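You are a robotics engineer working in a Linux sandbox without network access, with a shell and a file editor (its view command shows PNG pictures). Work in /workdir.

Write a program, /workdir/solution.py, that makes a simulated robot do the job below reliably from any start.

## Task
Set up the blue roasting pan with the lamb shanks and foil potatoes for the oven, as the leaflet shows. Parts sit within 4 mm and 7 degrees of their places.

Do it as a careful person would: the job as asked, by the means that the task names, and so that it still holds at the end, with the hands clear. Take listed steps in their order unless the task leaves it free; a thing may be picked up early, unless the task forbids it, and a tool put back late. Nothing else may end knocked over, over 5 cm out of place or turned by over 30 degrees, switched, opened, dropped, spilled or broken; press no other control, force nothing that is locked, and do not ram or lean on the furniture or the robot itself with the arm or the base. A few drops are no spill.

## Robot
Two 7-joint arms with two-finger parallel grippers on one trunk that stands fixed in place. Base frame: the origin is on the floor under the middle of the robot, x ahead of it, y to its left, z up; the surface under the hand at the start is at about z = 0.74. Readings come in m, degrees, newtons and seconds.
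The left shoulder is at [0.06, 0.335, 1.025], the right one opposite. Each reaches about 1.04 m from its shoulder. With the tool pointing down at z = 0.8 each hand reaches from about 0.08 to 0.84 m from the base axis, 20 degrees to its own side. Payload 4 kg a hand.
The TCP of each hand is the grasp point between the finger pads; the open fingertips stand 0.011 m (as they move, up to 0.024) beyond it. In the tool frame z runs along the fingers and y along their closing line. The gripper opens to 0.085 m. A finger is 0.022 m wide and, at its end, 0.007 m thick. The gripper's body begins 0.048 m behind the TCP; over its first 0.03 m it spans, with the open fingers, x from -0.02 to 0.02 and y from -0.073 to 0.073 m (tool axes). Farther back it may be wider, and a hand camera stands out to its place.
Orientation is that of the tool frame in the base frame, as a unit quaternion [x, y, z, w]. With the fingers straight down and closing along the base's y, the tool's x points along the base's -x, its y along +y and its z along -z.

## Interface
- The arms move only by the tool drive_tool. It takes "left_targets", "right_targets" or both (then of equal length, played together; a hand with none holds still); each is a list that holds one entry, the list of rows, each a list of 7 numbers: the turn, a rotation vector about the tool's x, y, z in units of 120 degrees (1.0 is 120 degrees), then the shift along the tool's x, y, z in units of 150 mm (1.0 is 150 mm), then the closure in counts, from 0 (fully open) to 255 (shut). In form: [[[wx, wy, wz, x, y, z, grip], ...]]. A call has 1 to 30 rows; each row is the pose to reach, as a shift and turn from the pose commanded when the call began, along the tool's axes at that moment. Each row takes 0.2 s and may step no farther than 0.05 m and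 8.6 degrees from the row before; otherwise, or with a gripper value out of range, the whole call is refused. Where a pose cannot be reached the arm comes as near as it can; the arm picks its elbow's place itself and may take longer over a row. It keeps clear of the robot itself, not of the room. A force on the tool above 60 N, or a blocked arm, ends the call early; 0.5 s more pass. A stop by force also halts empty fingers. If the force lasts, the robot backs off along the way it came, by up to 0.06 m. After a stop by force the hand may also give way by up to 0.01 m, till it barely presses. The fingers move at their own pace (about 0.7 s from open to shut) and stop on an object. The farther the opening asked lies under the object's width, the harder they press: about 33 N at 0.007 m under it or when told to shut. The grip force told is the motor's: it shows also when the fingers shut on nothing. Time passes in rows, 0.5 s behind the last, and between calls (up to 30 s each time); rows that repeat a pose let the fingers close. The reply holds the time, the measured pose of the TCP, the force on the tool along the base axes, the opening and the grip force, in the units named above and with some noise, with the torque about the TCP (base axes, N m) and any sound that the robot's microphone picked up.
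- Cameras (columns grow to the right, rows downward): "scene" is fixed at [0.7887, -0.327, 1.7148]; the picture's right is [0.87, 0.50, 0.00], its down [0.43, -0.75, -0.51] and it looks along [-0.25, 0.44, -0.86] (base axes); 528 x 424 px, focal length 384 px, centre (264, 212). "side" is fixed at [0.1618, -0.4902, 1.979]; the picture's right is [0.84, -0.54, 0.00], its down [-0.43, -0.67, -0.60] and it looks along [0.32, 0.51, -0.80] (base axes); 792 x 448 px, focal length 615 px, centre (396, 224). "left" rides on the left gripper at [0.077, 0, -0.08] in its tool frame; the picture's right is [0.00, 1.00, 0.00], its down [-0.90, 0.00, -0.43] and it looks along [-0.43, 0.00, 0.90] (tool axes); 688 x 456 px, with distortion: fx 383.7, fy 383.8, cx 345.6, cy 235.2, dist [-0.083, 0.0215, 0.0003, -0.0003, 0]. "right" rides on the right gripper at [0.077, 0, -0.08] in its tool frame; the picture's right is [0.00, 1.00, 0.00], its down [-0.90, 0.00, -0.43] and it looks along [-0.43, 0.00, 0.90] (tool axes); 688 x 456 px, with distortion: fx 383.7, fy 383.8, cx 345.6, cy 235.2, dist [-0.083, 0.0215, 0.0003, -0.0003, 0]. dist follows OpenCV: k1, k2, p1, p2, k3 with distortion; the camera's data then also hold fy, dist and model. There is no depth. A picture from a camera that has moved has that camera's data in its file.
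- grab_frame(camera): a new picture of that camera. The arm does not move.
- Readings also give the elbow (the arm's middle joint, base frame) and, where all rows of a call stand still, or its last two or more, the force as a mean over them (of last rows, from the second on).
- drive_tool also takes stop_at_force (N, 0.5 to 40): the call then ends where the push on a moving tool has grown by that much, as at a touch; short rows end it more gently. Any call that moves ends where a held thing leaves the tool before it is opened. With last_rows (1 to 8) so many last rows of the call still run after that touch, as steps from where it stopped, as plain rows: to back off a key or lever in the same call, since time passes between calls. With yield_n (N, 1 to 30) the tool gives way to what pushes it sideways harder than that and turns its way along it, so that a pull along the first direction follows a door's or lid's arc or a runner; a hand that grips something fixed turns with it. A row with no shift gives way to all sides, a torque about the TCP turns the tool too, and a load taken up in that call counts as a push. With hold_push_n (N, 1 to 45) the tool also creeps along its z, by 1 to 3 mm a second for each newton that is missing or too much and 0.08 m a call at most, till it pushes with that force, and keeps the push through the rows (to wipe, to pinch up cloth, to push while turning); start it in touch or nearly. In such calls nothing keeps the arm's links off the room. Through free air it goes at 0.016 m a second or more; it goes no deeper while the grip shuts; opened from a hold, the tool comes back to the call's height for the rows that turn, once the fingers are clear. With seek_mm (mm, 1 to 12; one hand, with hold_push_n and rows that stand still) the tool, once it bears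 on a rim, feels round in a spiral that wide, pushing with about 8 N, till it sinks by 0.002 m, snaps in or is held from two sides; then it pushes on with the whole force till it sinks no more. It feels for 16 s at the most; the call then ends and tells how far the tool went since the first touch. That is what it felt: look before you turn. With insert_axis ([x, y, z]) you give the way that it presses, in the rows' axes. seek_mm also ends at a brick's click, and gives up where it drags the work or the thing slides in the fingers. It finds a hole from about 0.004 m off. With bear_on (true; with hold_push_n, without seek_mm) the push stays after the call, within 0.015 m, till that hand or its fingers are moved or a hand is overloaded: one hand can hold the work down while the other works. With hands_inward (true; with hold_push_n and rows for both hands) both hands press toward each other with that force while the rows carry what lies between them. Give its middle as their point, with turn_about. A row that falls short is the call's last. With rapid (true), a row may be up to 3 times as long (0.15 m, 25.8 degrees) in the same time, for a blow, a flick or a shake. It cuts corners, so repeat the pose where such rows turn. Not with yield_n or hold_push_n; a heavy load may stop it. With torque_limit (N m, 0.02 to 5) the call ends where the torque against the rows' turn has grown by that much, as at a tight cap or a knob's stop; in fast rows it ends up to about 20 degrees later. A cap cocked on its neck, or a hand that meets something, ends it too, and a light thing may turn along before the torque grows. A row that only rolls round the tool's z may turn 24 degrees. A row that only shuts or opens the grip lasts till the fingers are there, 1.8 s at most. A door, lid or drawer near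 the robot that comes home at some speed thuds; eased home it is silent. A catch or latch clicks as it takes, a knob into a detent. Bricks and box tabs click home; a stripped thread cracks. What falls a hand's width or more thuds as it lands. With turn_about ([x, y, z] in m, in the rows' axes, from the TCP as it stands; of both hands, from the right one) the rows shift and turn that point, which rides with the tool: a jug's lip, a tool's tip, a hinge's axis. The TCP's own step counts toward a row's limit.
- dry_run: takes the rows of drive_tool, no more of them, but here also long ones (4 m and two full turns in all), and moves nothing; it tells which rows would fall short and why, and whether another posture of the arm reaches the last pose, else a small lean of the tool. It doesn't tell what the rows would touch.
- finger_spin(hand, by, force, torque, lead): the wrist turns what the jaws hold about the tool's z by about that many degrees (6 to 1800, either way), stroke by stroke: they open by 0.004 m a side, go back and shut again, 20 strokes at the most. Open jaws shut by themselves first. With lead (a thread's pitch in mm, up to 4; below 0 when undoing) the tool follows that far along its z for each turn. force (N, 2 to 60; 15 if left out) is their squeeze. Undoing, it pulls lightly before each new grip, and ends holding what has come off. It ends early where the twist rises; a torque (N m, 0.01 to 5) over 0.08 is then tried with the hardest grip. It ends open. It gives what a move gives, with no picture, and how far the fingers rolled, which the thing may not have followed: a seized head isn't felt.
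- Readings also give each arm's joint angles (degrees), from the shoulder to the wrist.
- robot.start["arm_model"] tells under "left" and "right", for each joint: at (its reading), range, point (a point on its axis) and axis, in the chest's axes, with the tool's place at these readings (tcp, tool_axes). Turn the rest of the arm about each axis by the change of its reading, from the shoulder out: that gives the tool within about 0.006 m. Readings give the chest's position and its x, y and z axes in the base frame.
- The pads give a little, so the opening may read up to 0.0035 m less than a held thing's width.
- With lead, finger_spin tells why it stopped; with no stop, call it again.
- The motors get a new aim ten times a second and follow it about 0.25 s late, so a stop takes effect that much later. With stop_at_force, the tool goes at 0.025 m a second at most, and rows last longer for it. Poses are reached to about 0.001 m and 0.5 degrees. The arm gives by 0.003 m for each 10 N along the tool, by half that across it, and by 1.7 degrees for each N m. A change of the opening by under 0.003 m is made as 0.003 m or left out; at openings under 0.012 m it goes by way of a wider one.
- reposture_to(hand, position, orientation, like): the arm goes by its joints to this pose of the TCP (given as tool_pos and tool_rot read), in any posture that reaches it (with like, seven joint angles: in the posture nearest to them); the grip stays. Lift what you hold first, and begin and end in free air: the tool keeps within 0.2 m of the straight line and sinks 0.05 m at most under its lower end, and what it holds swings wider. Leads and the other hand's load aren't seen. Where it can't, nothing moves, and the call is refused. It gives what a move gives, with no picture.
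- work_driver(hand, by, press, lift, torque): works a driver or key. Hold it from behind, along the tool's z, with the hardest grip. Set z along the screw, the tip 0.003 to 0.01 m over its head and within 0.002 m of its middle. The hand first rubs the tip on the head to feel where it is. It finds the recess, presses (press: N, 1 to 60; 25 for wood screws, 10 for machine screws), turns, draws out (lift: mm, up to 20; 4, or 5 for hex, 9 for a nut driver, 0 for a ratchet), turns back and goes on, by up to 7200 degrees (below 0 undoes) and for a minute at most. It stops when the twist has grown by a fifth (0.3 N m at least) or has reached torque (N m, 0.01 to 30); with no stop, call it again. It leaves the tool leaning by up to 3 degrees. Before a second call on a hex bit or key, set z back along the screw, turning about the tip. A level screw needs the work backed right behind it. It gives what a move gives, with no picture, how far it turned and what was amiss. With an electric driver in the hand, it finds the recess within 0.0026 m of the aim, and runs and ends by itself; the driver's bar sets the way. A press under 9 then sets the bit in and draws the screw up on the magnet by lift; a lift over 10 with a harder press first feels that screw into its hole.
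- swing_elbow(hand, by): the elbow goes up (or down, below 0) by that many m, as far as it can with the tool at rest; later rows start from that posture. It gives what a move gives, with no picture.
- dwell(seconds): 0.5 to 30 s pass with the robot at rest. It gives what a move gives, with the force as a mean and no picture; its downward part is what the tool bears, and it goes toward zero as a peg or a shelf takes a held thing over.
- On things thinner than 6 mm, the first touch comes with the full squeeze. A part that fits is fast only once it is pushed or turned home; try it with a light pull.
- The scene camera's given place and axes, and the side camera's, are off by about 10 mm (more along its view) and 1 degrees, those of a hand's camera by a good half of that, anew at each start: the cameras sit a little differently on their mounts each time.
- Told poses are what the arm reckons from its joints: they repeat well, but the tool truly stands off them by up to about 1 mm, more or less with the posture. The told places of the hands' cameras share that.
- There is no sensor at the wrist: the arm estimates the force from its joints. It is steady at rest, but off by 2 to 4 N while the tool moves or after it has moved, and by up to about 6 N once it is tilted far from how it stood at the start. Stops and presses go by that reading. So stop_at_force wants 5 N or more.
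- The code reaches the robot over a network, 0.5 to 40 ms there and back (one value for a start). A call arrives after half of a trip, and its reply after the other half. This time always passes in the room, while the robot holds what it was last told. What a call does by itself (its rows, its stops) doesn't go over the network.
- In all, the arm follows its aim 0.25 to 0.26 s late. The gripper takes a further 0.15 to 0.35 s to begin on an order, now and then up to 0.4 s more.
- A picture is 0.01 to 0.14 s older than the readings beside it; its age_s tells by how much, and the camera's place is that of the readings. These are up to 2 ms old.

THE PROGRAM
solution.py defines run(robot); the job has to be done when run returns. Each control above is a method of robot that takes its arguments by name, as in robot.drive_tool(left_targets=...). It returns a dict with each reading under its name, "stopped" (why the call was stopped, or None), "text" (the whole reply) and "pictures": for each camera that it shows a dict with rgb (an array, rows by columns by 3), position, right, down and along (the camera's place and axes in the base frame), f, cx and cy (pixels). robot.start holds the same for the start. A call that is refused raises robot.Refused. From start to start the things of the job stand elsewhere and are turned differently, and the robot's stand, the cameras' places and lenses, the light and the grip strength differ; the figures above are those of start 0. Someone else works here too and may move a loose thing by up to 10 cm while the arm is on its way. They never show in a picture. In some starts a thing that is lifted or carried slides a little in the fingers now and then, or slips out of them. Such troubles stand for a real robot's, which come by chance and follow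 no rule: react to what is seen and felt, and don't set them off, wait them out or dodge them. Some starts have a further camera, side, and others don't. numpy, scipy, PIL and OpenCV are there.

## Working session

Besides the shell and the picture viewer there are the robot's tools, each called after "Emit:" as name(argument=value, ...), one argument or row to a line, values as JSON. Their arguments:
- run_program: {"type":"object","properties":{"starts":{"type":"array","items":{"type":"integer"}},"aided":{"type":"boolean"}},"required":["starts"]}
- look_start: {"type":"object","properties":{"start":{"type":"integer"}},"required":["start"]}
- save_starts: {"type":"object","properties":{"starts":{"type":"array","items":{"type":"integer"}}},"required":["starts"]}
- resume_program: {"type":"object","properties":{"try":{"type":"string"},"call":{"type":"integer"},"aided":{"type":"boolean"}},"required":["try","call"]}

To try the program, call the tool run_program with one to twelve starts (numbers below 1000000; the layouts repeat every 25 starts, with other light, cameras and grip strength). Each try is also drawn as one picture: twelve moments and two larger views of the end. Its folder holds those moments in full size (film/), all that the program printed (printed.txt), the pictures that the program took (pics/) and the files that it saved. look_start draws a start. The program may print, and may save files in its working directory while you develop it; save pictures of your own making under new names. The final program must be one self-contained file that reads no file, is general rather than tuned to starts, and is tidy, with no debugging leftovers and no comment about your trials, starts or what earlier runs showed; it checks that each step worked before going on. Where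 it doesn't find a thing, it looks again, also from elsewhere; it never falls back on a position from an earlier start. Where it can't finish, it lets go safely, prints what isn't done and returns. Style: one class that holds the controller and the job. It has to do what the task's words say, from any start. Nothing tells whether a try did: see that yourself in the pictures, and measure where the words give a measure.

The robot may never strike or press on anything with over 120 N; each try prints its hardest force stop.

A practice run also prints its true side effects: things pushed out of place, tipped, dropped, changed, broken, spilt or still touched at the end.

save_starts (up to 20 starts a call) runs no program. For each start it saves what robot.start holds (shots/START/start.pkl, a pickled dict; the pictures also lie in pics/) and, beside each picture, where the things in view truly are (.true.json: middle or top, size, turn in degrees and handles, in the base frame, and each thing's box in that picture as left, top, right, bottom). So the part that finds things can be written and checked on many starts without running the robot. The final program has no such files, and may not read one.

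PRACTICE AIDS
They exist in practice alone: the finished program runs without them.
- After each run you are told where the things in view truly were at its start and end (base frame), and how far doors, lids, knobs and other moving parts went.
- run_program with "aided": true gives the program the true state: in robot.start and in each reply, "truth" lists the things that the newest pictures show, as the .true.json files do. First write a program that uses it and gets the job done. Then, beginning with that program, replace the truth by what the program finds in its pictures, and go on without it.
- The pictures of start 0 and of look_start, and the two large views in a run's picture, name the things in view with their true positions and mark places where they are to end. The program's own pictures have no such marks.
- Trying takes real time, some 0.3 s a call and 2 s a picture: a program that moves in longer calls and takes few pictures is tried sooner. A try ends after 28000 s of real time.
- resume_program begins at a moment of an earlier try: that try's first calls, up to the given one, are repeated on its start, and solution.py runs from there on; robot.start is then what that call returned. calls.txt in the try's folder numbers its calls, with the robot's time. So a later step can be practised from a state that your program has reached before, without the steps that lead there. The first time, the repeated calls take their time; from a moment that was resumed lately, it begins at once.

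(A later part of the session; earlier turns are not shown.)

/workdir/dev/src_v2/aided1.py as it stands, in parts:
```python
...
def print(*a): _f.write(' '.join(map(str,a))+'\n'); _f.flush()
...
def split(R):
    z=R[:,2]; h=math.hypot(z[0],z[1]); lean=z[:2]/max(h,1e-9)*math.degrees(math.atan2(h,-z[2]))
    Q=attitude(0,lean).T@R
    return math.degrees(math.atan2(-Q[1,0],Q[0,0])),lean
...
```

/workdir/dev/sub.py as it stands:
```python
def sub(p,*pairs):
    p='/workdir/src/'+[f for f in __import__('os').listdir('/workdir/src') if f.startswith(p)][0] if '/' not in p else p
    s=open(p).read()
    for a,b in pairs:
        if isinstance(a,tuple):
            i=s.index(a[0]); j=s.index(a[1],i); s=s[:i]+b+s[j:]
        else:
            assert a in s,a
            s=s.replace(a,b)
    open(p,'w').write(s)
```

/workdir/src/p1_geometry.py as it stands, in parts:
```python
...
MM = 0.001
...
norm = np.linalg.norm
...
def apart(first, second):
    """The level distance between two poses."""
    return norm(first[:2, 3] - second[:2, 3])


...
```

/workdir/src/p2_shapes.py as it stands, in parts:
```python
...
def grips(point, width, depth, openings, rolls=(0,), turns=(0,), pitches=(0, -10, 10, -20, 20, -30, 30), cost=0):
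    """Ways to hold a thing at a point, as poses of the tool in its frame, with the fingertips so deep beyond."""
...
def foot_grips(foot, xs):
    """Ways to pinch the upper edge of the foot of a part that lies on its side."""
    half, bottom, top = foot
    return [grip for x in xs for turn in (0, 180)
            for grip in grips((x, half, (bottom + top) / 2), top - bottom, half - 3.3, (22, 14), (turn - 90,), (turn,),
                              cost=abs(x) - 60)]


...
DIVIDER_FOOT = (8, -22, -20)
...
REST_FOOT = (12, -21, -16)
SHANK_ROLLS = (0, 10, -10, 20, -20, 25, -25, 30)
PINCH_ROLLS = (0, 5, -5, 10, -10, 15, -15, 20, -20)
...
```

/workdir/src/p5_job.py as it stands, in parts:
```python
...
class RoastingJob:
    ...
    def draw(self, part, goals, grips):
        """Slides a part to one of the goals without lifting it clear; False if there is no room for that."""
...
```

```bash
cd /workdir; python3 - <<'E'
import re,glob,numpy as np
A=[]
for f in sorted(glob.glob('runs/01[0348]_*/dev.txt')):
    L=open(f).read().split('\n')
    for i,l in enumerate(L[:-1]):
        if 'close_in potato' in l and 'close_in potato' in L[i+1] and 'm0.90' in l and 'm0.90' in L[i+1]:
            g=lambda s:list(map(float,re.search(r'TRUE-off \[([^\]]*)\] (\S+)',s).group(1).split()))+[float(re.search(r'TRUE-off \[([^\]]*)\] (\S+)',s).group(2))]
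            A.append(g(l)+g(L[i+1]))
A=np.array(A); print(len(A)); print('hover rms',np.sqrt((A[:,:4]**2).mean(0)).round(2),'top',np.sqrt((A[:,4:]**2).mean(0)).round(2))
for w in (0.2,0.35,0.5): print(w,np.sqrt(((w*A[:,:4]+(1-w)*A[:,4:])**2).mean(0)).round(2),abs(w*A[:,:4]+(1-w)*A[:,4:]).max(0).round(1))
print(abs(A).max(0))
E
```

```text
51
hover rms [0.97 0.86 0.14 2.42] top [0.77 0.86 0.14 1.67]
0.2 [0.73 0.8  0.14 1.68] [1.8 2.4 1.  5. ]
0.35 [0.73 0.78 0.14 1.75] [1.9 2.2 1.  5.8]
0.5 [0.75 0.77 0.14 1.85] [2.  2.  1.  6.5]
[3.  2.1 1.  9.  1.9 2.7 1.  4. ]
```

```bash
cd /workdir; cat > /tmp/e.py <<'E'
import sys; sys.path.insert(0,'/workdir/dev')
from sub import sub
sub('p2',
 ('56, 7, (74, 60), SHANK_ROLLS','56, 4, (74, 60), SHANK_ROLLS'),
 ('55, 3, (72, 58), SHANK_ROLLS, (0, 180), cost=15','55, 3.5, (72, 58), SHANK_ROLLS, (0, 180), cost=10'),
 (('        grips=grips((0, 0, 0), 51, 8','    "rest": Record('),
  '''        grips=grips((0, 0, 0), 51, 6.5, (68, 54), (0, 10, -10, 20, -20, 25, -25))
        + grips((0, 0, 0), 51, 3.5, (60, 54), PINCH_ROLLS, cost=80)
        + grips((0, 0, 0), 79, 3, (85,), (0, 5, -5, 10, -10), (90,), cost=140),
        pinches=grips((0, 0, 0), 51, 0, (60, 54), PINCH_ROLLS)
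        + grips((0, 0, 0), 79, 2, (85,), (0, 5, -5), (90,), cost=40)),
'''),
 ('        grips=grips((0, 0, 20), 17.6, 12, (40,), turns=range(-90, 90, 15), pitches=range(0, -56, -5))),','        grips=KNOB_GRIPS, pinches=KNOB_GRIPS),'),
 ('BONE_GRIPS =','KNOB_GRIPS = grips((0, 0, 20), 17.6, 12, (40, 26), turns=range(-90, 90, 15), pitches=range(0, -56, -5))\nBONE_GRIPS ='),
 ('+ foot_grips(REST_FOOT, (0, -30, 30))),','+ foot_grips(REST_FOOT, (0, -30, 30)), pinches=()),'),
 ('+ foot_grips(DIVIDER_FOOT, (0, -35, 35))),','+ foot_grips(DIVIDER_FOOT, (0, -35, 35)), pinches=()),'),
)
sub('p5',
 ('self.leeway) + 2 * drop / MM','self.leeway) + 8 * drop / MM'),
 ('"""Slides home a shank or potato that lies just off its seat."""','"""Slides home a part that lies flat and just off its seat; False if it cannot be done."""'),
 ('        if kind.fitted or norm((part.pose - seat.pose)[:3, 3]) > 12 * MM or seat.tries % 4 == 0:\n            return False\n        return self.draw(part, [seat.pose], kind.pinches)',
  '        near = apart(part.pose, seat.pose) < 15 * MM and abs(part.pose - seat.pose)[2, 3] < 4 * MM\n        return near and kind.pinches and seat.tries % 5 and self.draw(part, [seat.pose], kind.pinches)'),
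)
sub('p1',('DROPS = (0, 6 * MM, 11 * MM, 16 * MM)','DROPS = (0, 15 * MM)'),('BRUSH = 0.4','BRUSH = 1.3'))
E
python3 /tmp/e.py; cd dev; time python3 t_plan.py 0 9 18 | cut -c80-
```

```text
pot d15 c163 x0 w51 o68 r68 (0,-20) | pot d15 c165 x0 w51 o68 r68 (0,-20) 53s
ne d0 c52 x41 w17 o26 r34 (0,-30) | pot d15 c163 x0 w51 o68 r68 (0,-20) | pot d15 c164 x0 w51 o68 r68 (0,-20) 50s
ot d15 c163 x0 w51 o68 r68 (0,-20) | pot d15 c164 x0 w51 o68 r68 (0,-20) 42s
real	2m25.277s
user	4m24.092s
sys	0m0.330s
```

```bash
cd /workdir; ls; ls src dev; wc -l src/*; cat build.sh; cat dev/sub.py
```

```text
build.sh
dev
pics
runs
shots
solution.py
src
start0
view
dev:
ba.pkl
ba.py
base.py
brief.sh
c0.npy
cal.pkl
data.py
e1.py
e2.py
e3.py
e4.py
e5.py
geo.py
layouts.py
lib.py
m1.py
m2.py
m3.py
mont.py
o.txt
odd.sh
potD.pkl
prof.npy
show.sh
src_v1
src_v2
sub.py
t_ba.py
t_cal.py
t_cal2.py
t_col.py
t_det.py
t_det2.py
t_ext.py
t_fit.py
t_grip.py
t_map.py
t_pan.py
t_plan.py
t_pot.py
t_pot2.py
t_pot3.py
t_pot4.py
t_pot5.py
t_pot6.py
t_prof.py
t_share.py
t_side.py
t_st.py
t_state.py
t_tilt.py
t_v.py
t_v2.py
t_v3.py
t_v4.py
t_v5.py
t_x.py
trace.py
x_d1.py
x_drop.py
x_open.py
x_wall.py

src:
aided1.py
p1_geometry.py
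p2_shapes.py
p3_vision.py
p4_maps.py
p5_job.py
  182 src/aided1.py
  239 src/p1_geometry.py
  209 src/p2_shapes.py
  152 src/p3_vision.py
  132 src/p4_maps.py
  683 src/p5_job.py
 1597 total
#!/bin/bash
# build.sh            -> final program;  build.sh dev [extra.py] -> with tracing
cd /workdir; cat src/p[1-5]_*.py > solution.py
if [ "$1" = dev ]; then cat dev/trace.py $2 >> solution.py; fi
python3 -c "import ast;ast.parse(open('solution.py').read())" && wc -l solution.py
def sub(p,*pairs):
    p='/workdir/src/'+[f for f in __import__('os').listdir('/workdir/src') if f.startswith(p)][0] if '/' not in p else p
    s=open(p).read()
    for a,b in pairs:
        if isinstance(a,tuple):
            i=s.index(a[0]); j=s.index(a[1],i); s=s[:i]+b+s[j:]
        else:
            assert a in s,a
            s=s.replace(a,b)
    open(p,'w').write(s)
```

```bash
cd /workdir; cat src/p1_geometry.py; cat src/p2*.py
```

```text
"""Sets up the roasting pan as the leaflet shows: divider, bone rest, rack, two shanks, four potatoes.

The left arm does the work and measures with its hand camera, which it first calibrates on the pan.
Every thing is modelled as a few convex solids. These serve to fit its outline in the pictures, to
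tell what it hides, and to keep the hand clear of it. Lengths are in metres and angles in degrees;
the shapes are written in millimetres.
"""
import functools
import itertools
import math
from types import SimpleNamespace as Record

import cv2
import numpy as np
from scipy.spatial import ConvexHull
from scipy.spatial.transform import Rotation

MM = 0.001
TABLE = 0.74
PAN_FLOOR = 5 * MM
RACK_FLOOR = 4 * MM
BOARD = 10 * MM
WALL_GAP = 13 * MM
SHOULDER = np.array([0.06, 0.335, 1.025])
WRIST = 0.3095
REACH = (0.3, 0.722)
OPEN = 0.0855
HOVER = 0.055
CARRY = 0.08
BRUSH = 1.3 * MM
DROPS = (0, 15 * MM)
CELL = 2 * MM
LIKELY = 0.72
UP = np.array([0.0, 0.0, 1.0])
DOWN = np.diag([1.0, -1.0, -1.0, 1.0])
LENS = np.array([0.077, 0.0, -0.08])
GAZE = np.array([-0.43, 0.0, 0.903])
FIRST_LOOKS = ((0.58, 0.36), (0.62, 0.42), (0.62, 0.2), (0.5, 0.45), (0.5, 0.05))
SURVEY = ((-0.02, 0.22), (-0.26, 0.2), (-0.26, -0.26), (0.08, -0.3))
WIDER_SURVEY = ((0.12, -0.45), (-0.2, -0.5), (-0.33, -0.1), (-0.33, 0.3), (0.08, 0.28), (0.05, 0))
PAN_QUARTERS = ((0.04, -0.1), (-0.04, -0.1), (-0.04, 0.08), (0.04, 0.08))

inverse = np.linalg.inv
norm = np.linalg.norm


# ---------------------------------------------------------------- geometry

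def frame(position=(0, 0, 0), yaw=0.0, pitch=0.0, roll=0.0):
    pose = np.eye(4)
    pose[:3, :3] = Rotation.from_euler("ZYX", [yaw, pitch, roll], degrees=True).as_matrix()
    pose[:3, 3] = position
    return pose


def apply(pose, points):
    return np.asarray(points) @ pose[:3, :3].T + pose[:3, 3]


def moved_to(pose, position):
    pose = pose.copy()
    pose[:3, 3] = position
    return pose


def shifted(pose, shift):
    return moved_to(pose, pose[:3, 3] + shift)


def raised(pose, height):
    return shifted(pose, [0, 0, height])


def nudged(pose, change):
    """The pose after a shift (three numbers) and a yaw, pitch and roll, all in its own axes."""
    return pose @ frame(change[:3], *change[3:])


def nudged_level(pose, change):
    """The same, in level axes that have the pose's heading."""
    return nudged(levelled(pose), change) @ inverse(levelled(pose)) @ pose


def apart(first, second):
    """The level distance between two poses."""
    return norm(first[:2, 3] - second[:2, 3])


def wrap(angle, period=360.0):
    return (angle + period / 2) % period - period / 2


def heading(vector):
    return math.degrees(math.atan2(vector[1], vector[0]))


def towards(angle):
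    return np.array([math.cos(math.radians(angle)), math.sin(math.radians(angle)), 0.0])


def between(first, second):
    return math.degrees(math.acos(np.clip(first @ second, -1, 1)))


def solid(vertices):
    """A convex solid, with its corners and its bounding planes."""
    hull = ConvexHull(np.asarray(vertices, float) * MM)
    corners = hull.points[hull.vertices]
    planes = np.unique(hull.equations.round(6), axis=0)
    middle = corners.mean(axis=0)
    return Record(corners=corners, planes=planes, middle=middle, radius=norm(corners - middle, axis=1).max())


def box(xs, ys, zs):
    return solid(list(itertools.product(xs, ys, zs)))


def lathe(profile, squash=1.0, sides=24):
    """A solid turned about x from (x, radius) pairs."""
    angles = np.arange(sides) * 2 * math.pi / sides
    return solid([(x, r * math.cos(a), squash * r * math.sin(a)) for x, r in profile for a in angles])


def placed(pose, solids):
    result = []
    for piece in solids:
        normals = piece.planes[:, :3] @ pose[:3, :3].T
        planes = np.c_[normals, piece.planes[:, 3] - normals @ pose[:3, 3]]
        result.append(Record(corners=apply(pose, piece.corners), planes=planes,
                             middle=apply(pose, piece.middle), radius=piece.radius))
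    return result


def gap(points, solids, enough=0.03):
    """The least distance from the points to the solids, below zero where they overlap."""
    least, low, high = enough, points.min(axis=0) - enough, points.max(axis=0) + enough
    for piece in solids:
        if (piece.middle + piece.radius > low).all() and (piece.middle - piece.radius < high).all():
            inside = (points > piece.corners.min(axis=0) - least) & (points < piece.corners.max(axis=0) + least)
            near = points[inside.all(axis=1)]
            least = (near @ piece.planes[:, :3].T + piece.planes[:, 3]).max(axis=1).min(initial=least)
    return least


def hidden(points, eye, solids, swell=-0.4 * MM):
    """Which of the points are hidden from the eye by solids that are swollen by so much."""
    result = np.zeros(len(points), bool)
    rays = (points - eye) / norm(points - eye, axis=1, keepdims=True)
    for piece in solids:
        aside = norm(piece.middle - eye) ** 2 - (rays @ (piece.middle - eye)) ** 2
        near = np.flatnonzero(aside < (piece.radius + 2 * abs(swell)) ** 2)
        here = points[near] @ piece.planes[:, :3].T + piece.planes[:, 3] - swell
        slope = piece.planes[:, :3] @ eye + piece.planes[:, 3] - swell - here
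        crossing = -here / np.where(np.abs(slope) < 1e-12, 1e-12, slope)
        enters = np.where(slope <= -1e-12, crossing, 0).max(axis=1, initial=0)
        leaves = np.where(slope > -1e-12, crossing, 1).min(axis=1, initial=1)
        result[near] |= enters < leaves
    return result


def surface(solids, spacing):
    """The corners of the solids, and points that cover their faces at about this spacing."""
    points = []
    for piece in solids:
        for triangle in piece.corners[ConvexHull(piece.corners).simplices]:
            count = math.ceil(norm(triangle - np.roll(triangle, 1, axis=0), axis=1).max() / spacing)
            shares = [(i, j, count - i - j) for i in range(count + 1) for j in range(count + 1 - i)]
            points.append(np.array(shares) / count @ triangle)
    points = np.vstack([piece.corners for piece in solids] + points)
    return points[np.unique((points / spacing).round(), axis=0, return_index=True)[1]]


def tilt(pose):
    return between(pose[:3, 2], UP)


def levelled(pose):
    return frame(pose[:3, 3], heading(pose[:3, 0]))


# ---------------------------------------------------------------- the arm
# A stance is a pose of the tool as six numbers: its position, its yaw, and its tip's lean along x and y.

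def pose_of(stance):
    leaning = frame(stance[:3])
    leaning[:3, :3] = Rotation.from_rotvec([stance[5], -stance[4], 0], degrees=True).as_matrix()
    return leaning @ frame(yaw=stance[3]) @ DOWN


def stance_of(pose, near=0.0):
    """The stance of a pose, with the yaw that is nearest to the given one."""
    lean = between(pose[:3, 2], -UP) * towards(heading(pose[:3, 2]))[:2]
    yaw = -heading(pose_of([0, 0, 0, 0, *lean])[:3, :3].T @ pose[:3, 0])
    return np.array([*pose[:3, 3], near + wrap(yaw - near), *lean])


def bearing(position):
    return heading(position[:3] - SHOULDER)


def stretch(pose):
    return norm(apply(pose, [0, 0, -WRIST]) - SHOULDER)


def reachable(pose, slack=0.0):
    leans_out = pose[:3, 2] @ towards(bearing(pose[:3, 3]))
    off_trunk = norm(apply(pose, [0, 0, -WRIST])[:2]) > 0.27
    return REACH[0] < stretch(pose) < REACH[1] + slack and leans_out > -0.27 and pose[2, 2] < -0.5 and off_trunk


def eased(stance):
    """The stance, leant outward by a few degrees if it is just beyond reach."""
    excess = np.clip(stretch(pose_of(stance)) - REACH[1], 0, 0.03)
    return stance + np.r_[0, 0, 0, 0, math.degrees(excess / WRIST) * towards(bearing(stance))[:2]]


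def aimed_at(target, distance, yaw, lean):
    """The pose of the tool from which its camera looks at the target."""
    pose = pose_of([0, 0, 0, yaw, *lean])
    return moved_to(pose, target - apply(pose, LENS + distance * GAZE))


def approach(pose):
    return [pose @ frame([0, 0, -back]) for back in (0, 0.012, 0.025, HOVER)]


def path_through(stances, step):
    """The stances from the first to the last, in steps that one row may take."""
    path = []
    for start, end in zip(stances, stances[1:]):
        change = end - start
        rows = max(norm(change[:3]) / step, (abs(change[3]) + norm(change[4:])) / 7.5)
        path += list(np.linspace(start, end, math.ceil(rows - 0.01) + 1)[1:])
    return path or [stances[-1]]


def fingertip(opening):
    """How far the fingertips stand beyond the TCP."""
    return math.sqrt(0.05715 ** 2 - (opening / 2 - 0.0055) ** 2) - 0.0329


# ---------------------------------------------------------------- shapes

def finger_solids(opening):
    half, tip = opening / 2 / MM, fingertip(opening) / MM
    pad = [(0, 0), (7.5, 0), (12.5, 6), (13.4, 10), (13.4, 38), (0, 38)]
    link = [(half + 3, tip - 38), (half + 14, tip - 30), (half + 33, tip - 42), (half + 33, tip - 50),
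            (70, -78), (70, -90), (5, -90), (5, -70)]
    solids = []
    for side in (-1, 1):
        solids.append(solid([(x, side * (half + y), tip - z) for x in (-11, 11) for y, z in pad]))
        solids.append(solid([(x, side * y, z) for x in (-19, 19) for y, z in link]))
    return solids


HAND_BODY = (placed(frame(pitch=90), [lathe([(75, 40), (90, 47), (360, 47)], sides=12)])
             + [box((-53, 0), (-30, 30), (-116, -80)), box((0, 100), (-16, 16), (-110, -76)),
                box((0, 85), (-46, 46), (-165, -130))])


@functools.cache
def hand_points(opening):
    fingers = finger_solids(opening)
    return np.vstack([surface(fingers[::2], 3 * MM), surface(fingers[1::2], 7 * MM), surface(HAND_BODY, 18 * MM)])


def crowding(poses, opening, solids, leeway):
    """A cost that rises as the hand nears the solids, and is infinite where it would enter them by over the leeway."""
    least = np.inf
    for pose in poses:
        least = min(least, gap(apply(pose, hand_points(opening)), solids, 0.015))
        if least < -leeway:
            return np.inf
    return 60 * math.exp(-least / (2.5 * MM))


def rounded_rectangle(half_x, half_y, radius, zs):
    angles = np.radians(np.arange(0, 91, 22.5))
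    return solid([(sx * (half_x - radius + radius * math.cos(a)), sy * (half_y - radius + radius * math.sin(a)), z)
                  for sx in (-1, 1) for sy in (-1, 1) for a in angles for z in zs])


PAN_LINING = rounded_rectangle(95.5, 139.5, 3, (-0.1, 0))
PAN_WALLS = ([box((103 * s, 107 * s), (-150, 150), (-5, 47)) for s in (-1, 1)]
             + [box((-107, 107), (146 * s, 150 * s), (-5, 47)) for s in (-1, 1)])


def lid(xs, ys, z):
    return box(xs, ys, (z - 0.1, z))


TEETH = ((-58, -44), (-22, 22), (44, 58))
POTATO = lathe([(40 * math.cos(a), 0.1 + 26 * math.sin(a) ** 0.85) for a in np.linspace(0, math.pi, 17)], 24 / 26)
MEAT = lathe([(-80.5, 12), (-79, 23), (-75, 27), (-67, 29), (-54, 29.5), (-31, 29), (-14, 26.5), (1, 21.3), (30, 9.8)])
BONE = [lathe([(23, 8.6), (65, 8.6)]), lathe([(51, 6), (72, 13.2), (76, 13.2), (78.5, 9)])]
KNOB = placed(frame(pitch=-90), [lathe([(20, 8.7), (28, 8.7)]), lathe([(-24, 5), (20, 5)])])


def spread_over(xs, ys):
    return np.array(list(itertools.product(xs, ys)), float) * MM


def bar_stencil(half_x, half_y, margin):
    """Points within a rectangle, beside it and beyond its ends."""
    xs, ys = np.linspace(3 - half_x, half_x - 3, 13), np.linspace(2.5 - half_y, half_y - 2.5, 5)
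    beside = [side * (half_y + margin * k) for side in (-1, 1) for k in (1, 2, 3)]
    return Record(twofold=True, zones=[(1, spread_over(xs, ys)), (-1.2, spread_over(xs, beside)),
                                       (-0.4, spread_over([-half_x - margin, half_x + margin], ys))])


def round_stencil(profile, margin, twofold):
    """Points within an outline that is given by (x, half width) pairs, and round it."""
    xs = np.linspace(profile[0][0], profile[-1][0], 13)
    halves = np.interp(xs, *zip(*profile))
    inside = [(x, half * share) for x, half in zip(xs, halves) for share in (-1, -0.5, 0, 0.5, 1)]
    around = [(x, side * (half + margin)) for x, half in zip(xs, halves) for side in (-1, 1)]
    around += [(x, y) for x in (xs[0] - margin, xs[-1] + margin) for y in (-12, -6, 0, 6, 12)]
    return Record(twofold=twofold, zones=[(1, np.array(inside) * MM), (-1, np.array(around) * MM)])


def ring_of(half_x, half_y):
    along = np.linspace(-0.9, 0.9, 9)
    return np.vstack([spread_over(along * half_x, [-half_y, half_y]), spread_over([-half_x, half_x], along * half_y)])


def grips(point, width, depth, openings, rolls=(0,), turns=(0,), pitches=(0, -10, 10, -20, 20, -30, 30), cost=0):
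    """Ways to hold a thing at a point, as poses of the tool in its frame, with the fingertips so deep beyond."""
    reach_in = DOWN @ frame([0, 0, depth * MM - fingertip(width * MM)])
    return [Record(pose=frame(np.array(point) * MM, turn) @ frame(roll=roll) @ frame(pitch=pitch) @ reach_in,
                   point=point, width=width * MM, openings=[opening * MM for opening in openings],
                   cost=cost + 0.8 * abs(roll) + 0.4 * abs(pitch))
            for turn, roll, pitch in itertools.product(turns, rolls, pitches)]


def on_its_side(roll, height, solids, half_length, foot):
    """How a thin part lies when it has fallen over. Its foot is given by its half width, bottom and top.

    Fingertips that press on the upper edge of the foot and draw it down in an arc stand the part up again.
    """
    half, bottom, top = foot
    pivot, lip, peak = apply(frame(roll=roll), [[0, -half, bottom], [0, half, top], [0, half, bottom]])
    angles = np.radians(np.linspace(heading((lip - pivot)[1:]), 20, 16))
    arc = norm(lip - pivot) * MM * np.c_[0 * angles, np.cos(angles), np.sin(np.minimum(angles, math.pi / 2))]
    presses = [grip for x in (0, -25, 25)
               for grip in grips((x, lip[1] + 8.5, peak[2]), 30, -3, (30,), turns=(90, -90), pitches=(0,), cost=abs(x))]
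    for press in presses:
        press.pose = frame(roll=-roll) @ press.pose
    return Record(roll=roll, height=height * MM, level=(height + 1) * MM, edges=solids,
                  stencil=bar_stencil(half_length, 21.5, 4), arc=arc - arc[0], presses=presses)


def foot_grips(foot, xs):
    """Ways to pinch the upper edge of the foot of a part that lies on its side."""
    half, bottom, top = foot
    return [grip for x in xs for turn in (0, 180)
            for grip in grips((x, half, (bottom + top) / 2), top - bottom, half - 3.3, (22, 14), (turn - 90,), (turn,),
                              cost=abs(x) - 60)]


DIVIDER = [box((-101, 101), (-1.3, 1.3), (-22, 22)), box((-80, 80), (-8, 8), (-22, -20))]
DIVIDER_FOOT = (8, -22, -20)
REST = ([box((-58, 58), (-12, 12), (-21, -16)), box((-58, 58), (-1.5, 1.5), (-21, -3))]
        + [box(xs, (-1.5, 1.5), (-3, 21)) for xs in TEETH])
REST_FOOT = (12, -21, -16)
SHANK_ROLLS = (0, 10, -10, 20, -20, 25, -25, 30)
PINCH_ROLLS = (0, 5, -5, 10, -10, 15, -15, 20, -20)
KNOB_GRIPS = grips((0, 0, 20), 17.6, 12, (40, 26), turns=range(-90, 90, 15), pitches=range(0, -56, -5))
BONE_GRIPS = grips((41, 0, 0), 17, 7, (34, 26), (0, 20, -20, 30, -30, 40, -40), (0, 180), (0, -15, 15, -30, 30))


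def oval(half_x, half_y, count):
    return np.array([towards(angle)[:2] for angle in np.arange(count) * 360 / count]) * [half_x * MM, half_y * MM]


RIM_STENCIL = Record(twofold=True, zones=[(0.7, oval(20, 8, 12)), (-1, oval(37, 23, 24)), (0.7, oval(44, 29, 24))])
PAN_FRAME = np.c_[ring_of(14.5, 60.5) + [46 * MM, 76 * MM], np.full(36, 4 * MM)]
BLUE_RIM = np.array([1.5, 0, -1.5])
DARK_RIM = np.array([-0.6, -0.6, -0.6])

# edges: the solids whose outlines show; height: of the middle; level: of the stencil; spread, tumbled: how far
# the pose may be off (mm, degrees) if it lies flat and if not; match: the least agreement of a true outline;
# fitted: whether its seat holds it in place; side: how it lies if it can fall over.
KINDS = {
    "rack": Record(
        solids=[box((-97, 97), (-67, 67), (-28, -16))] + KNOB, edges=[lid((-97, 97), (-67, 67), -16), KNOB[0]],
        height=28 * MM, colour="grey", level=12 * MM, stencil=bar_stencil(95, 65, 6),
        spread=(5, 5, 2, 4, 0, 0), tumbled=(8, 8, 14, 4, 10, 10), match=0.7, fitted=True, side=None,
        grips=KNOB_GRIPS, pinches=KNOB_GRIPS),
    "shank": Record(
        solids=[MEAT] + BONE, edges=[MEAT] + BONE, height=29 * MM, colour="meat", level=33 * MM,
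        stencil=round_stencil([(-75, 20), (-32, 24), (0, 17), (24, 7)], 12, False),
        spread=(5, 5, 5, 5, 2, 0), tumbled=(8, 8, 12, 6, 12, 0), match=0.48, fitted=False, side=None,
        grips=grips((-24, 0, 0), 56, 4, (74, 60), SHANK_ROLLS, (0, 180))
        + grips((-14, 0, 0), 55, 3.5, (72, 58), SHANK_ROLLS, (0, 180), cost=10)
        + grips((-4, 0, 0), 52, 1, (56,), SHANK_ROLLS, (0, 180), cost=100),
        pinches=[grip for x, width in ((-4, 52), (4, 46), (12, 41))
                 for grip in grips((x, 0, 0), width, 1, (width + 12, width + 5), PINCH_ROLLS, (0, 180), cost=x + 4)]),
    "potato": Record(
        solids=[POTATO], edges=[POTATO], height=24 * MM, colour="grey", level=30 * MM,
        stencil=round_stencil([(-31, 5), (-22, 14), (0, 18), (22, 14), (31, 5)], 11, True),
        spread=(4, 4, 3, 5, 0, 0), tumbled=(5, 5, 10, 8, 10, 0), match=0.45, fitted=False, side=None,
        grips=grips((0, 0, 0), 51, 6.5, (68, 54), (0, 10, -10, 20, -20, 25, -25))
        + grips((0, 0, 0), 51, 3.5, (60, 54), PINCH_ROLLS, cost=80)
        + grips((0, 0, 0), 79, 3, (85,), (0, 5, -5, 10, -10), (90,), cost=140),
        pinches=grips((0, 0, 0), 51, 0, (60, 54), PINCH_ROLLS)
        + grips((0, 0, 0), 79, 2, (85,), (0, 5, -5), (90,), cost=40)),
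    "rest": Record(
        solids=REST, edges=[lid((-58, 58), (-12.1, 12.1), -15)] + [lid(xs, (-1.3, 1.3), 21) for xs in TEETH],
        height=21 * MM, colour="grey", level=5 * MM, stencil=bar_stencil(58, 12, 4),
        spread=(5, 5, 2, 5, 0, 0), tumbled=(6, 6, 12, 5, 12, 14), match=0.62, fitted=True,
        side=on_its_side(105.8, 7.2, REST, 58, REST_FOOT),
        grips=grips((0, 0, 0), 3.5, -1, (20, 13)) + foot_grips(REST_FOOT, (0, -30, 30)), pinches=()),
    "divider": Record(
        solids=DIVIDER, edges=[lid((-101, 101), (-1.2, 1.2), 22), lid((-80, 80), (-8, 8), -20)],
        height=22 * MM, colour="grey", level=2 * MM, stencil=bar_stencil(80, 8, 4),
        spread=(5, 5, 2, 4, 0, 0), tumbled=(6, 6, 14, 4, 10, 14), match=0.62, fitted=True,
        side=on_its_side(99, 4.75, DIVIDER, 101, DIVIDER_FOOT),
        grips=[grip for x in (0, -35, 35) for grip in grips((x, 0, 0), 2.8, 6, (20, 13), cost=abs(x))]
        + foot_grips(DIVIDER_FOOT, (0, -35, 35)), pinches=()),
}

# The leaflet's steps in their order: a kind, its place over the middle of the pan's floor (mm), its yaw.
SEATS = [("divider", (0, 0, 22), 0), ("rest", (46, 76, 21), 90), ("rack", (0, -77, 28), 0),
         ("shank", (0, 109, 29), 0), ("shank", (0, 43, 29), 0),
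         ("potato", (48, -110, 28), 0), ("potato", (-48, -110, 28), 0),
         ("potato", (48, -44, 28), 0), ("potato", (-48, -44, 28), 0)]


def posture_of(kind, pose):
    """Upright or on its side, whichever is nearer."""
    return kind.side if kind.side and tilt(pose) > 50 else kind


def resting(kind, pose, floor):
    """The pose in which a thing comes to lie on a level floor at this height."""
    posture = posture_of(kind, pose)
    roll = 0 if posture is kind else math.copysign(posture.roll, pose[2, 1])
    return frame([*pose[:2, 3], floor + posture.height], heading(pose[:3, 0]), 0, roll)


def askew(kind, pose):
    """How far a thing is from lying flat."""
    return between(pose[2, :3], resting(kind, pose, 0)[2, :3])


def steadied(kind, pose):
    """The pose set flat, unless it is clearly askew."""
    return pose if askew(kind, pose) > 4 else moved_to(resting(kind, pose, 0), pose[:3, 3])
```

```bash
cd /workdir; cat src/p3*.py src/p4*.py
```

```text
# ---------------------------------------------------------------- pictures

def develop(shot, tool, opening):
    """A picture of the hand camera, with what is needed to measure in it."""
    told = np.eye(4)
    told[:3, :3] = Rotation.from_matrix(np.array([shot["right"], shot["down"], shot["along"]]).T).as_matrix()
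    told[:3, 3] = apply(tool, LENS)
    return Record(rgb=cv2.GaussianBlur(np.asarray(shot["rgb"], np.float32), (0, 0), 0.9), told=told, pose=told,
                  focal=np.array([shot["f"], shot.get("fy", shot["f"])]), centre=np.array([shot["cx"], shot["cy"]]),
                  dist=np.array(shot.get("dist", np.zeros(5)), float), fingers=placed(tool, finger_solids(opening)))


def pixels(picture, points):
    """Where points given in the camera's frame lie in the picture."""
    flat = np.clip(points[:, :2] / np.maximum(points[:, 2:], 1e-3), -1.5, 1.5)
    k1, k2, p1, p2, k3 = picture.dist
    x, y = flat.T
    r = x * x + y * y
    gain = 1 + r * (k1 + r * (k2 + r * k3))
    bent = np.c_[x * gain + 2 * p1 * x * y + p2 * (r + 2 * x * x), y * gain + p1 * (r + 2 * y * y) + 2 * p2 * x * y]
    return bent * picture.focal + picture.centre


def within(picture, spots, border=4):
    height, width = picture.rgb.shape[:2]
    return ((spots >= border) & (spots <= [width - 1 - border, height - 1 - border])).all(axis=-1)


def shows(picture, point, border=25):
    spot = pixels(picture, apply(inverse(picture.pose), point[None]))
    return within(picture, spot, border)[0] and not hidden(point[None], picture.pose[:3, 3], picture.fingers, 3 * MM)[0]


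def sample(image, spots):
    spots = spots.astype(np.float32)
    return cv2.remap(image, spots[..., 0], spots[..., 1], cv2.INTER_LINEAR, borderMode=cv2.BORDER_REPLICATE)


def outline(piece, to_camera, spacing):
    """Evenly spaced points on a solid's outline as the camera sees it, and the way the outline runs there."""
    seen = apply(to_camera, piece.corners)
    flat = seen[:, :2] / np.maximum(seen[:, 2:], 1e-3)
    ring = cv2.convexHull(flat.astype(np.float32), returnPoints=False).ravel()
    ring = np.append(ring, ring[0])
    lengths = norm(np.diff(flat[ring], axis=0), axis=1) * seen[ring[1:], 2].clip(0.02)
    ends = np.r_[0, np.cumsum(lengths)]
    count = max(4, int(ends[-1] / spacing))
    marks = (np.arange(count) + 0.5) * ends[-1] / count
    sides = np.searchsorted(ends, marks) - 1
    runs = np.diff(piece.corners[ring], axis=0)[sides]
    points = piece.corners[ring[sides]] + runs * ((marks - ends[sides]) / lengths[sides])[:, None]
    return points, runs / norm(runs, axis=1, keepdims=True)


def edges_across(picture, spots, normals, reach, cue, count=6):
    """The strongest edges along each outward normal: their offsets in pixels and their weights from 0 to 1.

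    A cue tells how the colour inside differs from that outside; without one any change counts.
    """
    offsets = np.arange(-reach - 2, reach + 3.0)
    line = spots[:, None] + offsets[:, None] * normals[:, None]
    aside = (normals[:, ::-1] * [1, -1])[:, None]
    strip = sum(sample(picture.rgb, line + aside * step) for step in (-2, 0, 2)) / 3
    change, level = strip[:, 2:] - strip[:, :-2], (strip[:, 2:] + strip[:, :-2]) / 2
    brightness = norm(level, axis=2) + 1e-6
    shading = (change * level).sum(axis=2) / brightness
    size = np.sqrt(shading ** 2 + 9 * np.maximum((change ** 2).sum(axis=2) - shading ** 2, 0))
    if cue is not None:
        size = np.maximum(-change @ cue, 0)
    before, here, after = size[:, :-2], size[:, 1:-1], size[:, 2:]
    contrast = (here / (brightness[:, 1:-1] + 40)) ** 2
    weights = np.where((here > before) & (here >= after), contrast / (contrast + 0.08 ** 2), 0)
    spot = offsets[2:-2] + (0.5 * (before - after) / np.minimum(before - 2 * here + after, -1e-6)).clip(-1, 1)
    best = np.argsort(-weights, axis=1)[:, :count]
    return np.take_along_axis(spot, best, 1), np.take_along_axis(weights, best, 1)


def fit_outline(pictures, pieces, solids, to_camera, spread, reaches, blockers=(), swell=3 * MM, cue=None, rim=False):
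    """Finds the unknowns that lay the outlines of the pieces on the edges in the pictures.

    to_camera(unknowns, picture) leads from the thing's frame to the camera's, spread is how far each
    unknown may be off, and reaches are the search widths of the passes in pixels. With rim, edges that lie
    in front of the thing's own solids are left out. The result holds the unknowns, how well the edges
    agree (0 to 1) and the share of the outline that was in view.
    """
    spread = np.asarray(spread, float)
    free = np.flatnonzero(spread)
    random = np.random.default_rng(0)
    scaled = np.zeros(len(free))
    result = Record(unknowns=0 * spread, match=0.0, share=0.0)

    def unknowns(values):
        full = np.zeros(len(spread))
        full[free] = values * spread[free]
        return full

    for reach in reaches:
        slopes, offsets, weights, total = [], [], [], 0
        for picture in pictures:
            view = to_camera(unknowns(scaled), picture)
            points, runs = map(np.vstack, zip(*(outline(piece, view, 4 * MM) for piece in pieces)))
            lens = inverse(view)[:3, 3]
            showing = ~hidden(points + 0.3 * rim * (points - lens), lens, solids)
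            total += showing.sum()
            spots, world, eye = pixels(picture, apply(view, points)), apply(picture.pose @ view, points), picture.pose[:3, 3]
            showing &= within(picture, spots) & ~hidden(world, eye, picture.fingers, swell) & ~hidden(world, eye, blockers)
            if not showing.any():
                continue
            points, runs, spots = points[showing], runs[showing], spots[showing]
            along = pixels(picture, apply(view, points + runs * MM)) - spots
            normals = along[:, ::-1] * [1, -1] / (norm(along, axis=1, keepdims=True) + 1e-9)
            moves = [pixels(picture, apply(to_camera(unknowns(scaled + step), picture), points)) - spots
                     for step in 0.01 * np.eye(len(free))]
            slopes.append(100 * np.einsum("knd,nd->nk", moves, normals))
            found = edges_across(picture, spots, normals, reach, cue)
            offsets.append(found[0])
            weights.append(found[1])
        if sum(map(len, slopes)) < 12:
            return Record(unknowns=0 * spread, match=0.0, share=0.0)
        slopes, offsets, weights = np.vstack(slopes), np.vstack(offsets), np.vstack(weights)
        leverage = np.sqrt(np.einsum("nk,kl,nl->n", slopes, inverse(slopes.T @ slopes + np.eye(len(free))), slopes))
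        votes = leverage / leverage.sum()

        def agreement(steps, width):
            misses = offsets.astype(np.float32) - (steps @ slopes.T).astype(np.float32)[..., None]
            return weights.astype(np.float32) * np.exp(-0.5 * np.minimum((misses / width) ** 2, 30))

        def merit(steps, width):
            return agreement(steps, width).max(axis=-1) @ votes - 0.004 * ((scaled + steps) ** 2).sum(axis=-1)

        def settle(step, widths):
            for width in widths:
                pull = agreement(step, width)
                hold = pull.max(axis=1) / 4
                aim = (pull * offsets).sum(axis=1) / (pull.sum(axis=1) + 1e-9)
                step = np.linalg.solve(slopes.T * hold @ slopes + np.eye(len(free)), slopes.T @ (hold * aim) - scaled)
            return step

        stiffness = np.eye(len(free)) + slopes.T @ slopes / len(slopes) / (0.3 * reach) ** 2 * len(free)
        scatter = np.linalg.cholesky(inverse(stiffness))
        step = np.zeros(len(free))
        for size in (1.2, 0.5, 0.2):
            steps = step + size * np.r_[np.zeros((1, len(free))), random.normal(size=(400, len(free)))] @ scatter.T
            step = steps[np.argmax(merit(steps, max(1.2, 0.1 * size * reach)))]
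        step = max(settle(step, np.geomspace(2, 1, 6)), settle(0 * step, np.geomspace(reach / 2, 1, 14)),
                   key=lambda step: merit(step, 1.5))
        scaled = scaled + step
        result = Record(unknowns=unknowns(scaled), match=agreement(step, 1.5).max(axis=1) @ votes,
                        share=len(slopes) / max(total, 1))
    return result


# ---------------------------------------------------------------- colour maps

def tones(rgb):
    """Lightness, warmth and greenness, as logarithms so that light and colour cast only shift them."""
    red, green, blue = np.moveaxis(np.log(rgb + 10), -1, 0)
    return np.stack([(red + green + blue) / 3, red - blue, green - (red + blue) / 2], axis=-1)


def ramp(values, none, full):
    return np.clip((values - none) / (full - none), 0, 1)


def likeness(colour, tone):
    """How much tones, taken relative to the wooden top, are of the named colour (0 to 1)."""
    light, warm, green = np.moveaxis(tone, -1, 0)
    if colour == "blue":
        return ramp(warm, -0.58, -0.72)
    if colour == "grey":
        return ramp(warm, -0.28, -0.39) * ramp(warm, -0.72, -0.6) * ramp(light, -1.0, -0.7)
    if colour == "meat":
        return ramp(green, -0.06, -0.11) * ramp(green, -0.27, -0.21) * ramp(warm, -0.36, -0.24) * ramp(light, -0.15, -0.35)
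    if colour == "bright":
        return ramp(light, -1.0, 0.7)
    if colour == "red":
        return ramp(green, -0.2, -0.26) * ramp(warm, -0.3, -0.1)
    return ramp(warm, -0.22, -0.14) * ramp(np.abs(green), 0.08, 0.05)


def tones_at(picture, points, blockers=()):
    """The tones at points of the room, NaN where the picture does not show them."""
    spots = pixels(picture, apply(inverse(picture.pose), points))
    shown = np.flatnonzero(within(picture, spots))
    eye = picture.pose[:3, 3]
    shown = shown[~hidden(points[shown], eye, picture.fingers, 3 * MM) & ~hidden(points[shown], eye, blockers)]
    result = np.full((len(points), 3), np.nan, np.float32)
    columns, rows = spots[shown].round().astype(int).T
    result[shown] = tones(picture.rgb[rows, columns])
    return result


def known_mean(values, axis=None, least=0.0):
    """The mean of the values that are not NaN; NaN where no more than the share `least` of them is known."""
    known = np.isfinite(values)
    mean = np.where(known, values, 0).sum(axis=axis) / np.maximum(known.sum(axis=axis), 1)
    return np.where(known.mean(axis=axis) > least, mean, np.nan)


def colour_map(pictures, wood, colour, area, height, blockers=()):
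    """A plan of a level area (x from, x to, y from, y to): how much each cell is of a colour."""
    xs, ys = np.arange(area[0], area[1], CELL), np.arange(area[2], area[3], CELL)
    points = np.stack(np.broadcast_arrays(xs[:, None], ys, height), axis=-1).reshape(-1, 3)
    views = [likeness(colour, tones_at(picture, points, blockers) - wood) for picture in pictures]
    cells = (known_mean(np.array(views), axis=0) + np.fmax.reduce(views)) / 2
    return Record(xs=xs, ys=ys, height=height, cells=cells.reshape(len(xs), len(ys)))


def best_matches(plan, stencil, count):
    """The poses at which the plan is most nearly filled inside a stencil and empty round it, with their scores."""
    border = 120
    cells = np.pad(plan.cells, border, constant_values=np.nan)
    width = 2 * int(norm(stencil.zones[0][1], axis=1).min() / CELL) + 1
    near = cv2.dilate((plan.cells > 0.5).astype(np.uint8), np.ones((width, width), np.uint8))
    places = 2 * np.argwhere(near[::2, ::2])
    if not len(places):
        return []
    index = (places + border) @ [cells.shape[1], 1]
    yaws = np.arange(0, 180 if stencil.twofold else 360, 5)
    scores = np.zeros((len(yaws), len(places)))
    for row, yaw in zip(scores, yaws):
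        for weight, points in stencil.zones:
            offsets = (points @ frame(yaw=yaw)[:2, :2].T / CELL).round().astype(int) @ [cells.shape[1], 1]
            row += weight * np.nan_to_num(known_mean(cells.ravel()[index[:, None] + offsets], 1, 0.4), nan=0.4)
    best, scores, found = scores.argmax(axis=0), scores.max(axis=0), []
    while len(found) < count and scores.max() > 0.25:
        k = scores.argmax()
        found.append((frame([plan.xs[places[k, 0]], plan.ys[places[k, 1]], plan.height], yaws[best[k]]), scores[k]))
        scores[norm(places - places[k], axis=1) * CELL < 0.035] = 0
    return found


def pan_in(plan):
    """The rough pose of the pan in a plan of what is blue, or None if the largest patch has not its size."""
    blue = cv2.morphologyEx((plan.cells > 0.5).astype(np.uint8), cv2.MORPH_CLOSE, np.ones((5, 5), np.uint8))
    patches = cv2.findContours(blue, cv2.RETR_EXTERNAL, cv2.CHAIN_APPROX_NONE)[0]
    if not patches:
        return None
    corners = cv2.boxPoints(cv2.minAreaRect(max(patches, key=len)))[:, ::-1] * CELL + [plan.xs[0], plan.ys[0]]
    short, long = sorted(np.diff(corners[:3], axis=0), key=norm)
    if abs(norm(short) - 0.21) > 0.03 or abs(norm(long) - 0.34) > 0.04:
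        return None
    return frame([*corners.mean(axis=0), TABLE + PAN_FLOOR], wrap(heading(short), 180))


def colour_share(picture, wood, kind, pose, blockers):
    """How much of the upper face of a thing at this pose has the colour that it should have."""
    posture = posture_of(kind, pose)
    face = posture.stencil.zones[0][1]
    face = np.c_[face, np.full(len(face), posture.level - posture.height)]
    points = apply(pose @ inverse(resting(kind, pose, 0)) @ levelled(resting(kind, pose, 0)), face)
    if posture is kind and kind.side:
        blockers = blockers + placed(pose, kind.solids)
    return known_mean(likeness(kind.colour, tones_at(picture, points, blockers) - wood))


def end_of_top(pictures, wood, start, angle, width, length):
    """How far from a point the top ends, along a strip that runs at this angle."""
    steps = np.arange(0, length, CELL)
    across = np.linspace(-width / 2, width / 2, 41)[:, None] * towards(angle + 90)
    points = (start + steps[:, None, None] * towards(angle) + across).reshape(-1, 3)
    views = [tones_at(picture, points) - wood for picture in pictures]
    top = np.fmax.reduce([likeness(colour, view) for view in views for colour in ("wood", "red")])
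    shares = np.nan_to_num(top).reshape(len(steps), -1).mean(axis=1)
    falls = [shares[k - 10:k].mean() - 2 * shares[k:k + 15].mean() for k in range(10, len(steps) - 1)]
    return steps[9 + np.argmax(falls)]


def fit_foil(picture, wood, pose):
    """The pose of a potato outside the pan, or None.

    Foil mirrors the top at its rim, so the outline hardly shows; the grey core within it does.
    """
    cells = spread_over(range(-50, 51), range(-34, 35))
    for halves in ((50, 34), (47, 31), (44, 28), (44, 28)):
        window = cells[norm(cells / halves, axis=1) < MM]
        light, warm, _ = np.nan_to_num(tones_at(picture, apply(pose, np.c_[window, np.full(len(window), 8 * MM)])) - wood).T
        core = ramp(warm, -0.15, -0.3) * (light > -0.8) + 1e-6
        middle = core @ window / core.sum()
        (xx, xy), (_, yy) = (window - middle).T * core @ (window - middle) / core.sum()
        pose = nudged(pose, [*middle, 0, heading([xx - yy, 2 * xy]) / 2, 0, 0])
    return pose if 1700 < core.sum() < 3000 and 2.1 < xx / yy < 4.5 and norm(middle) < MM else None
```

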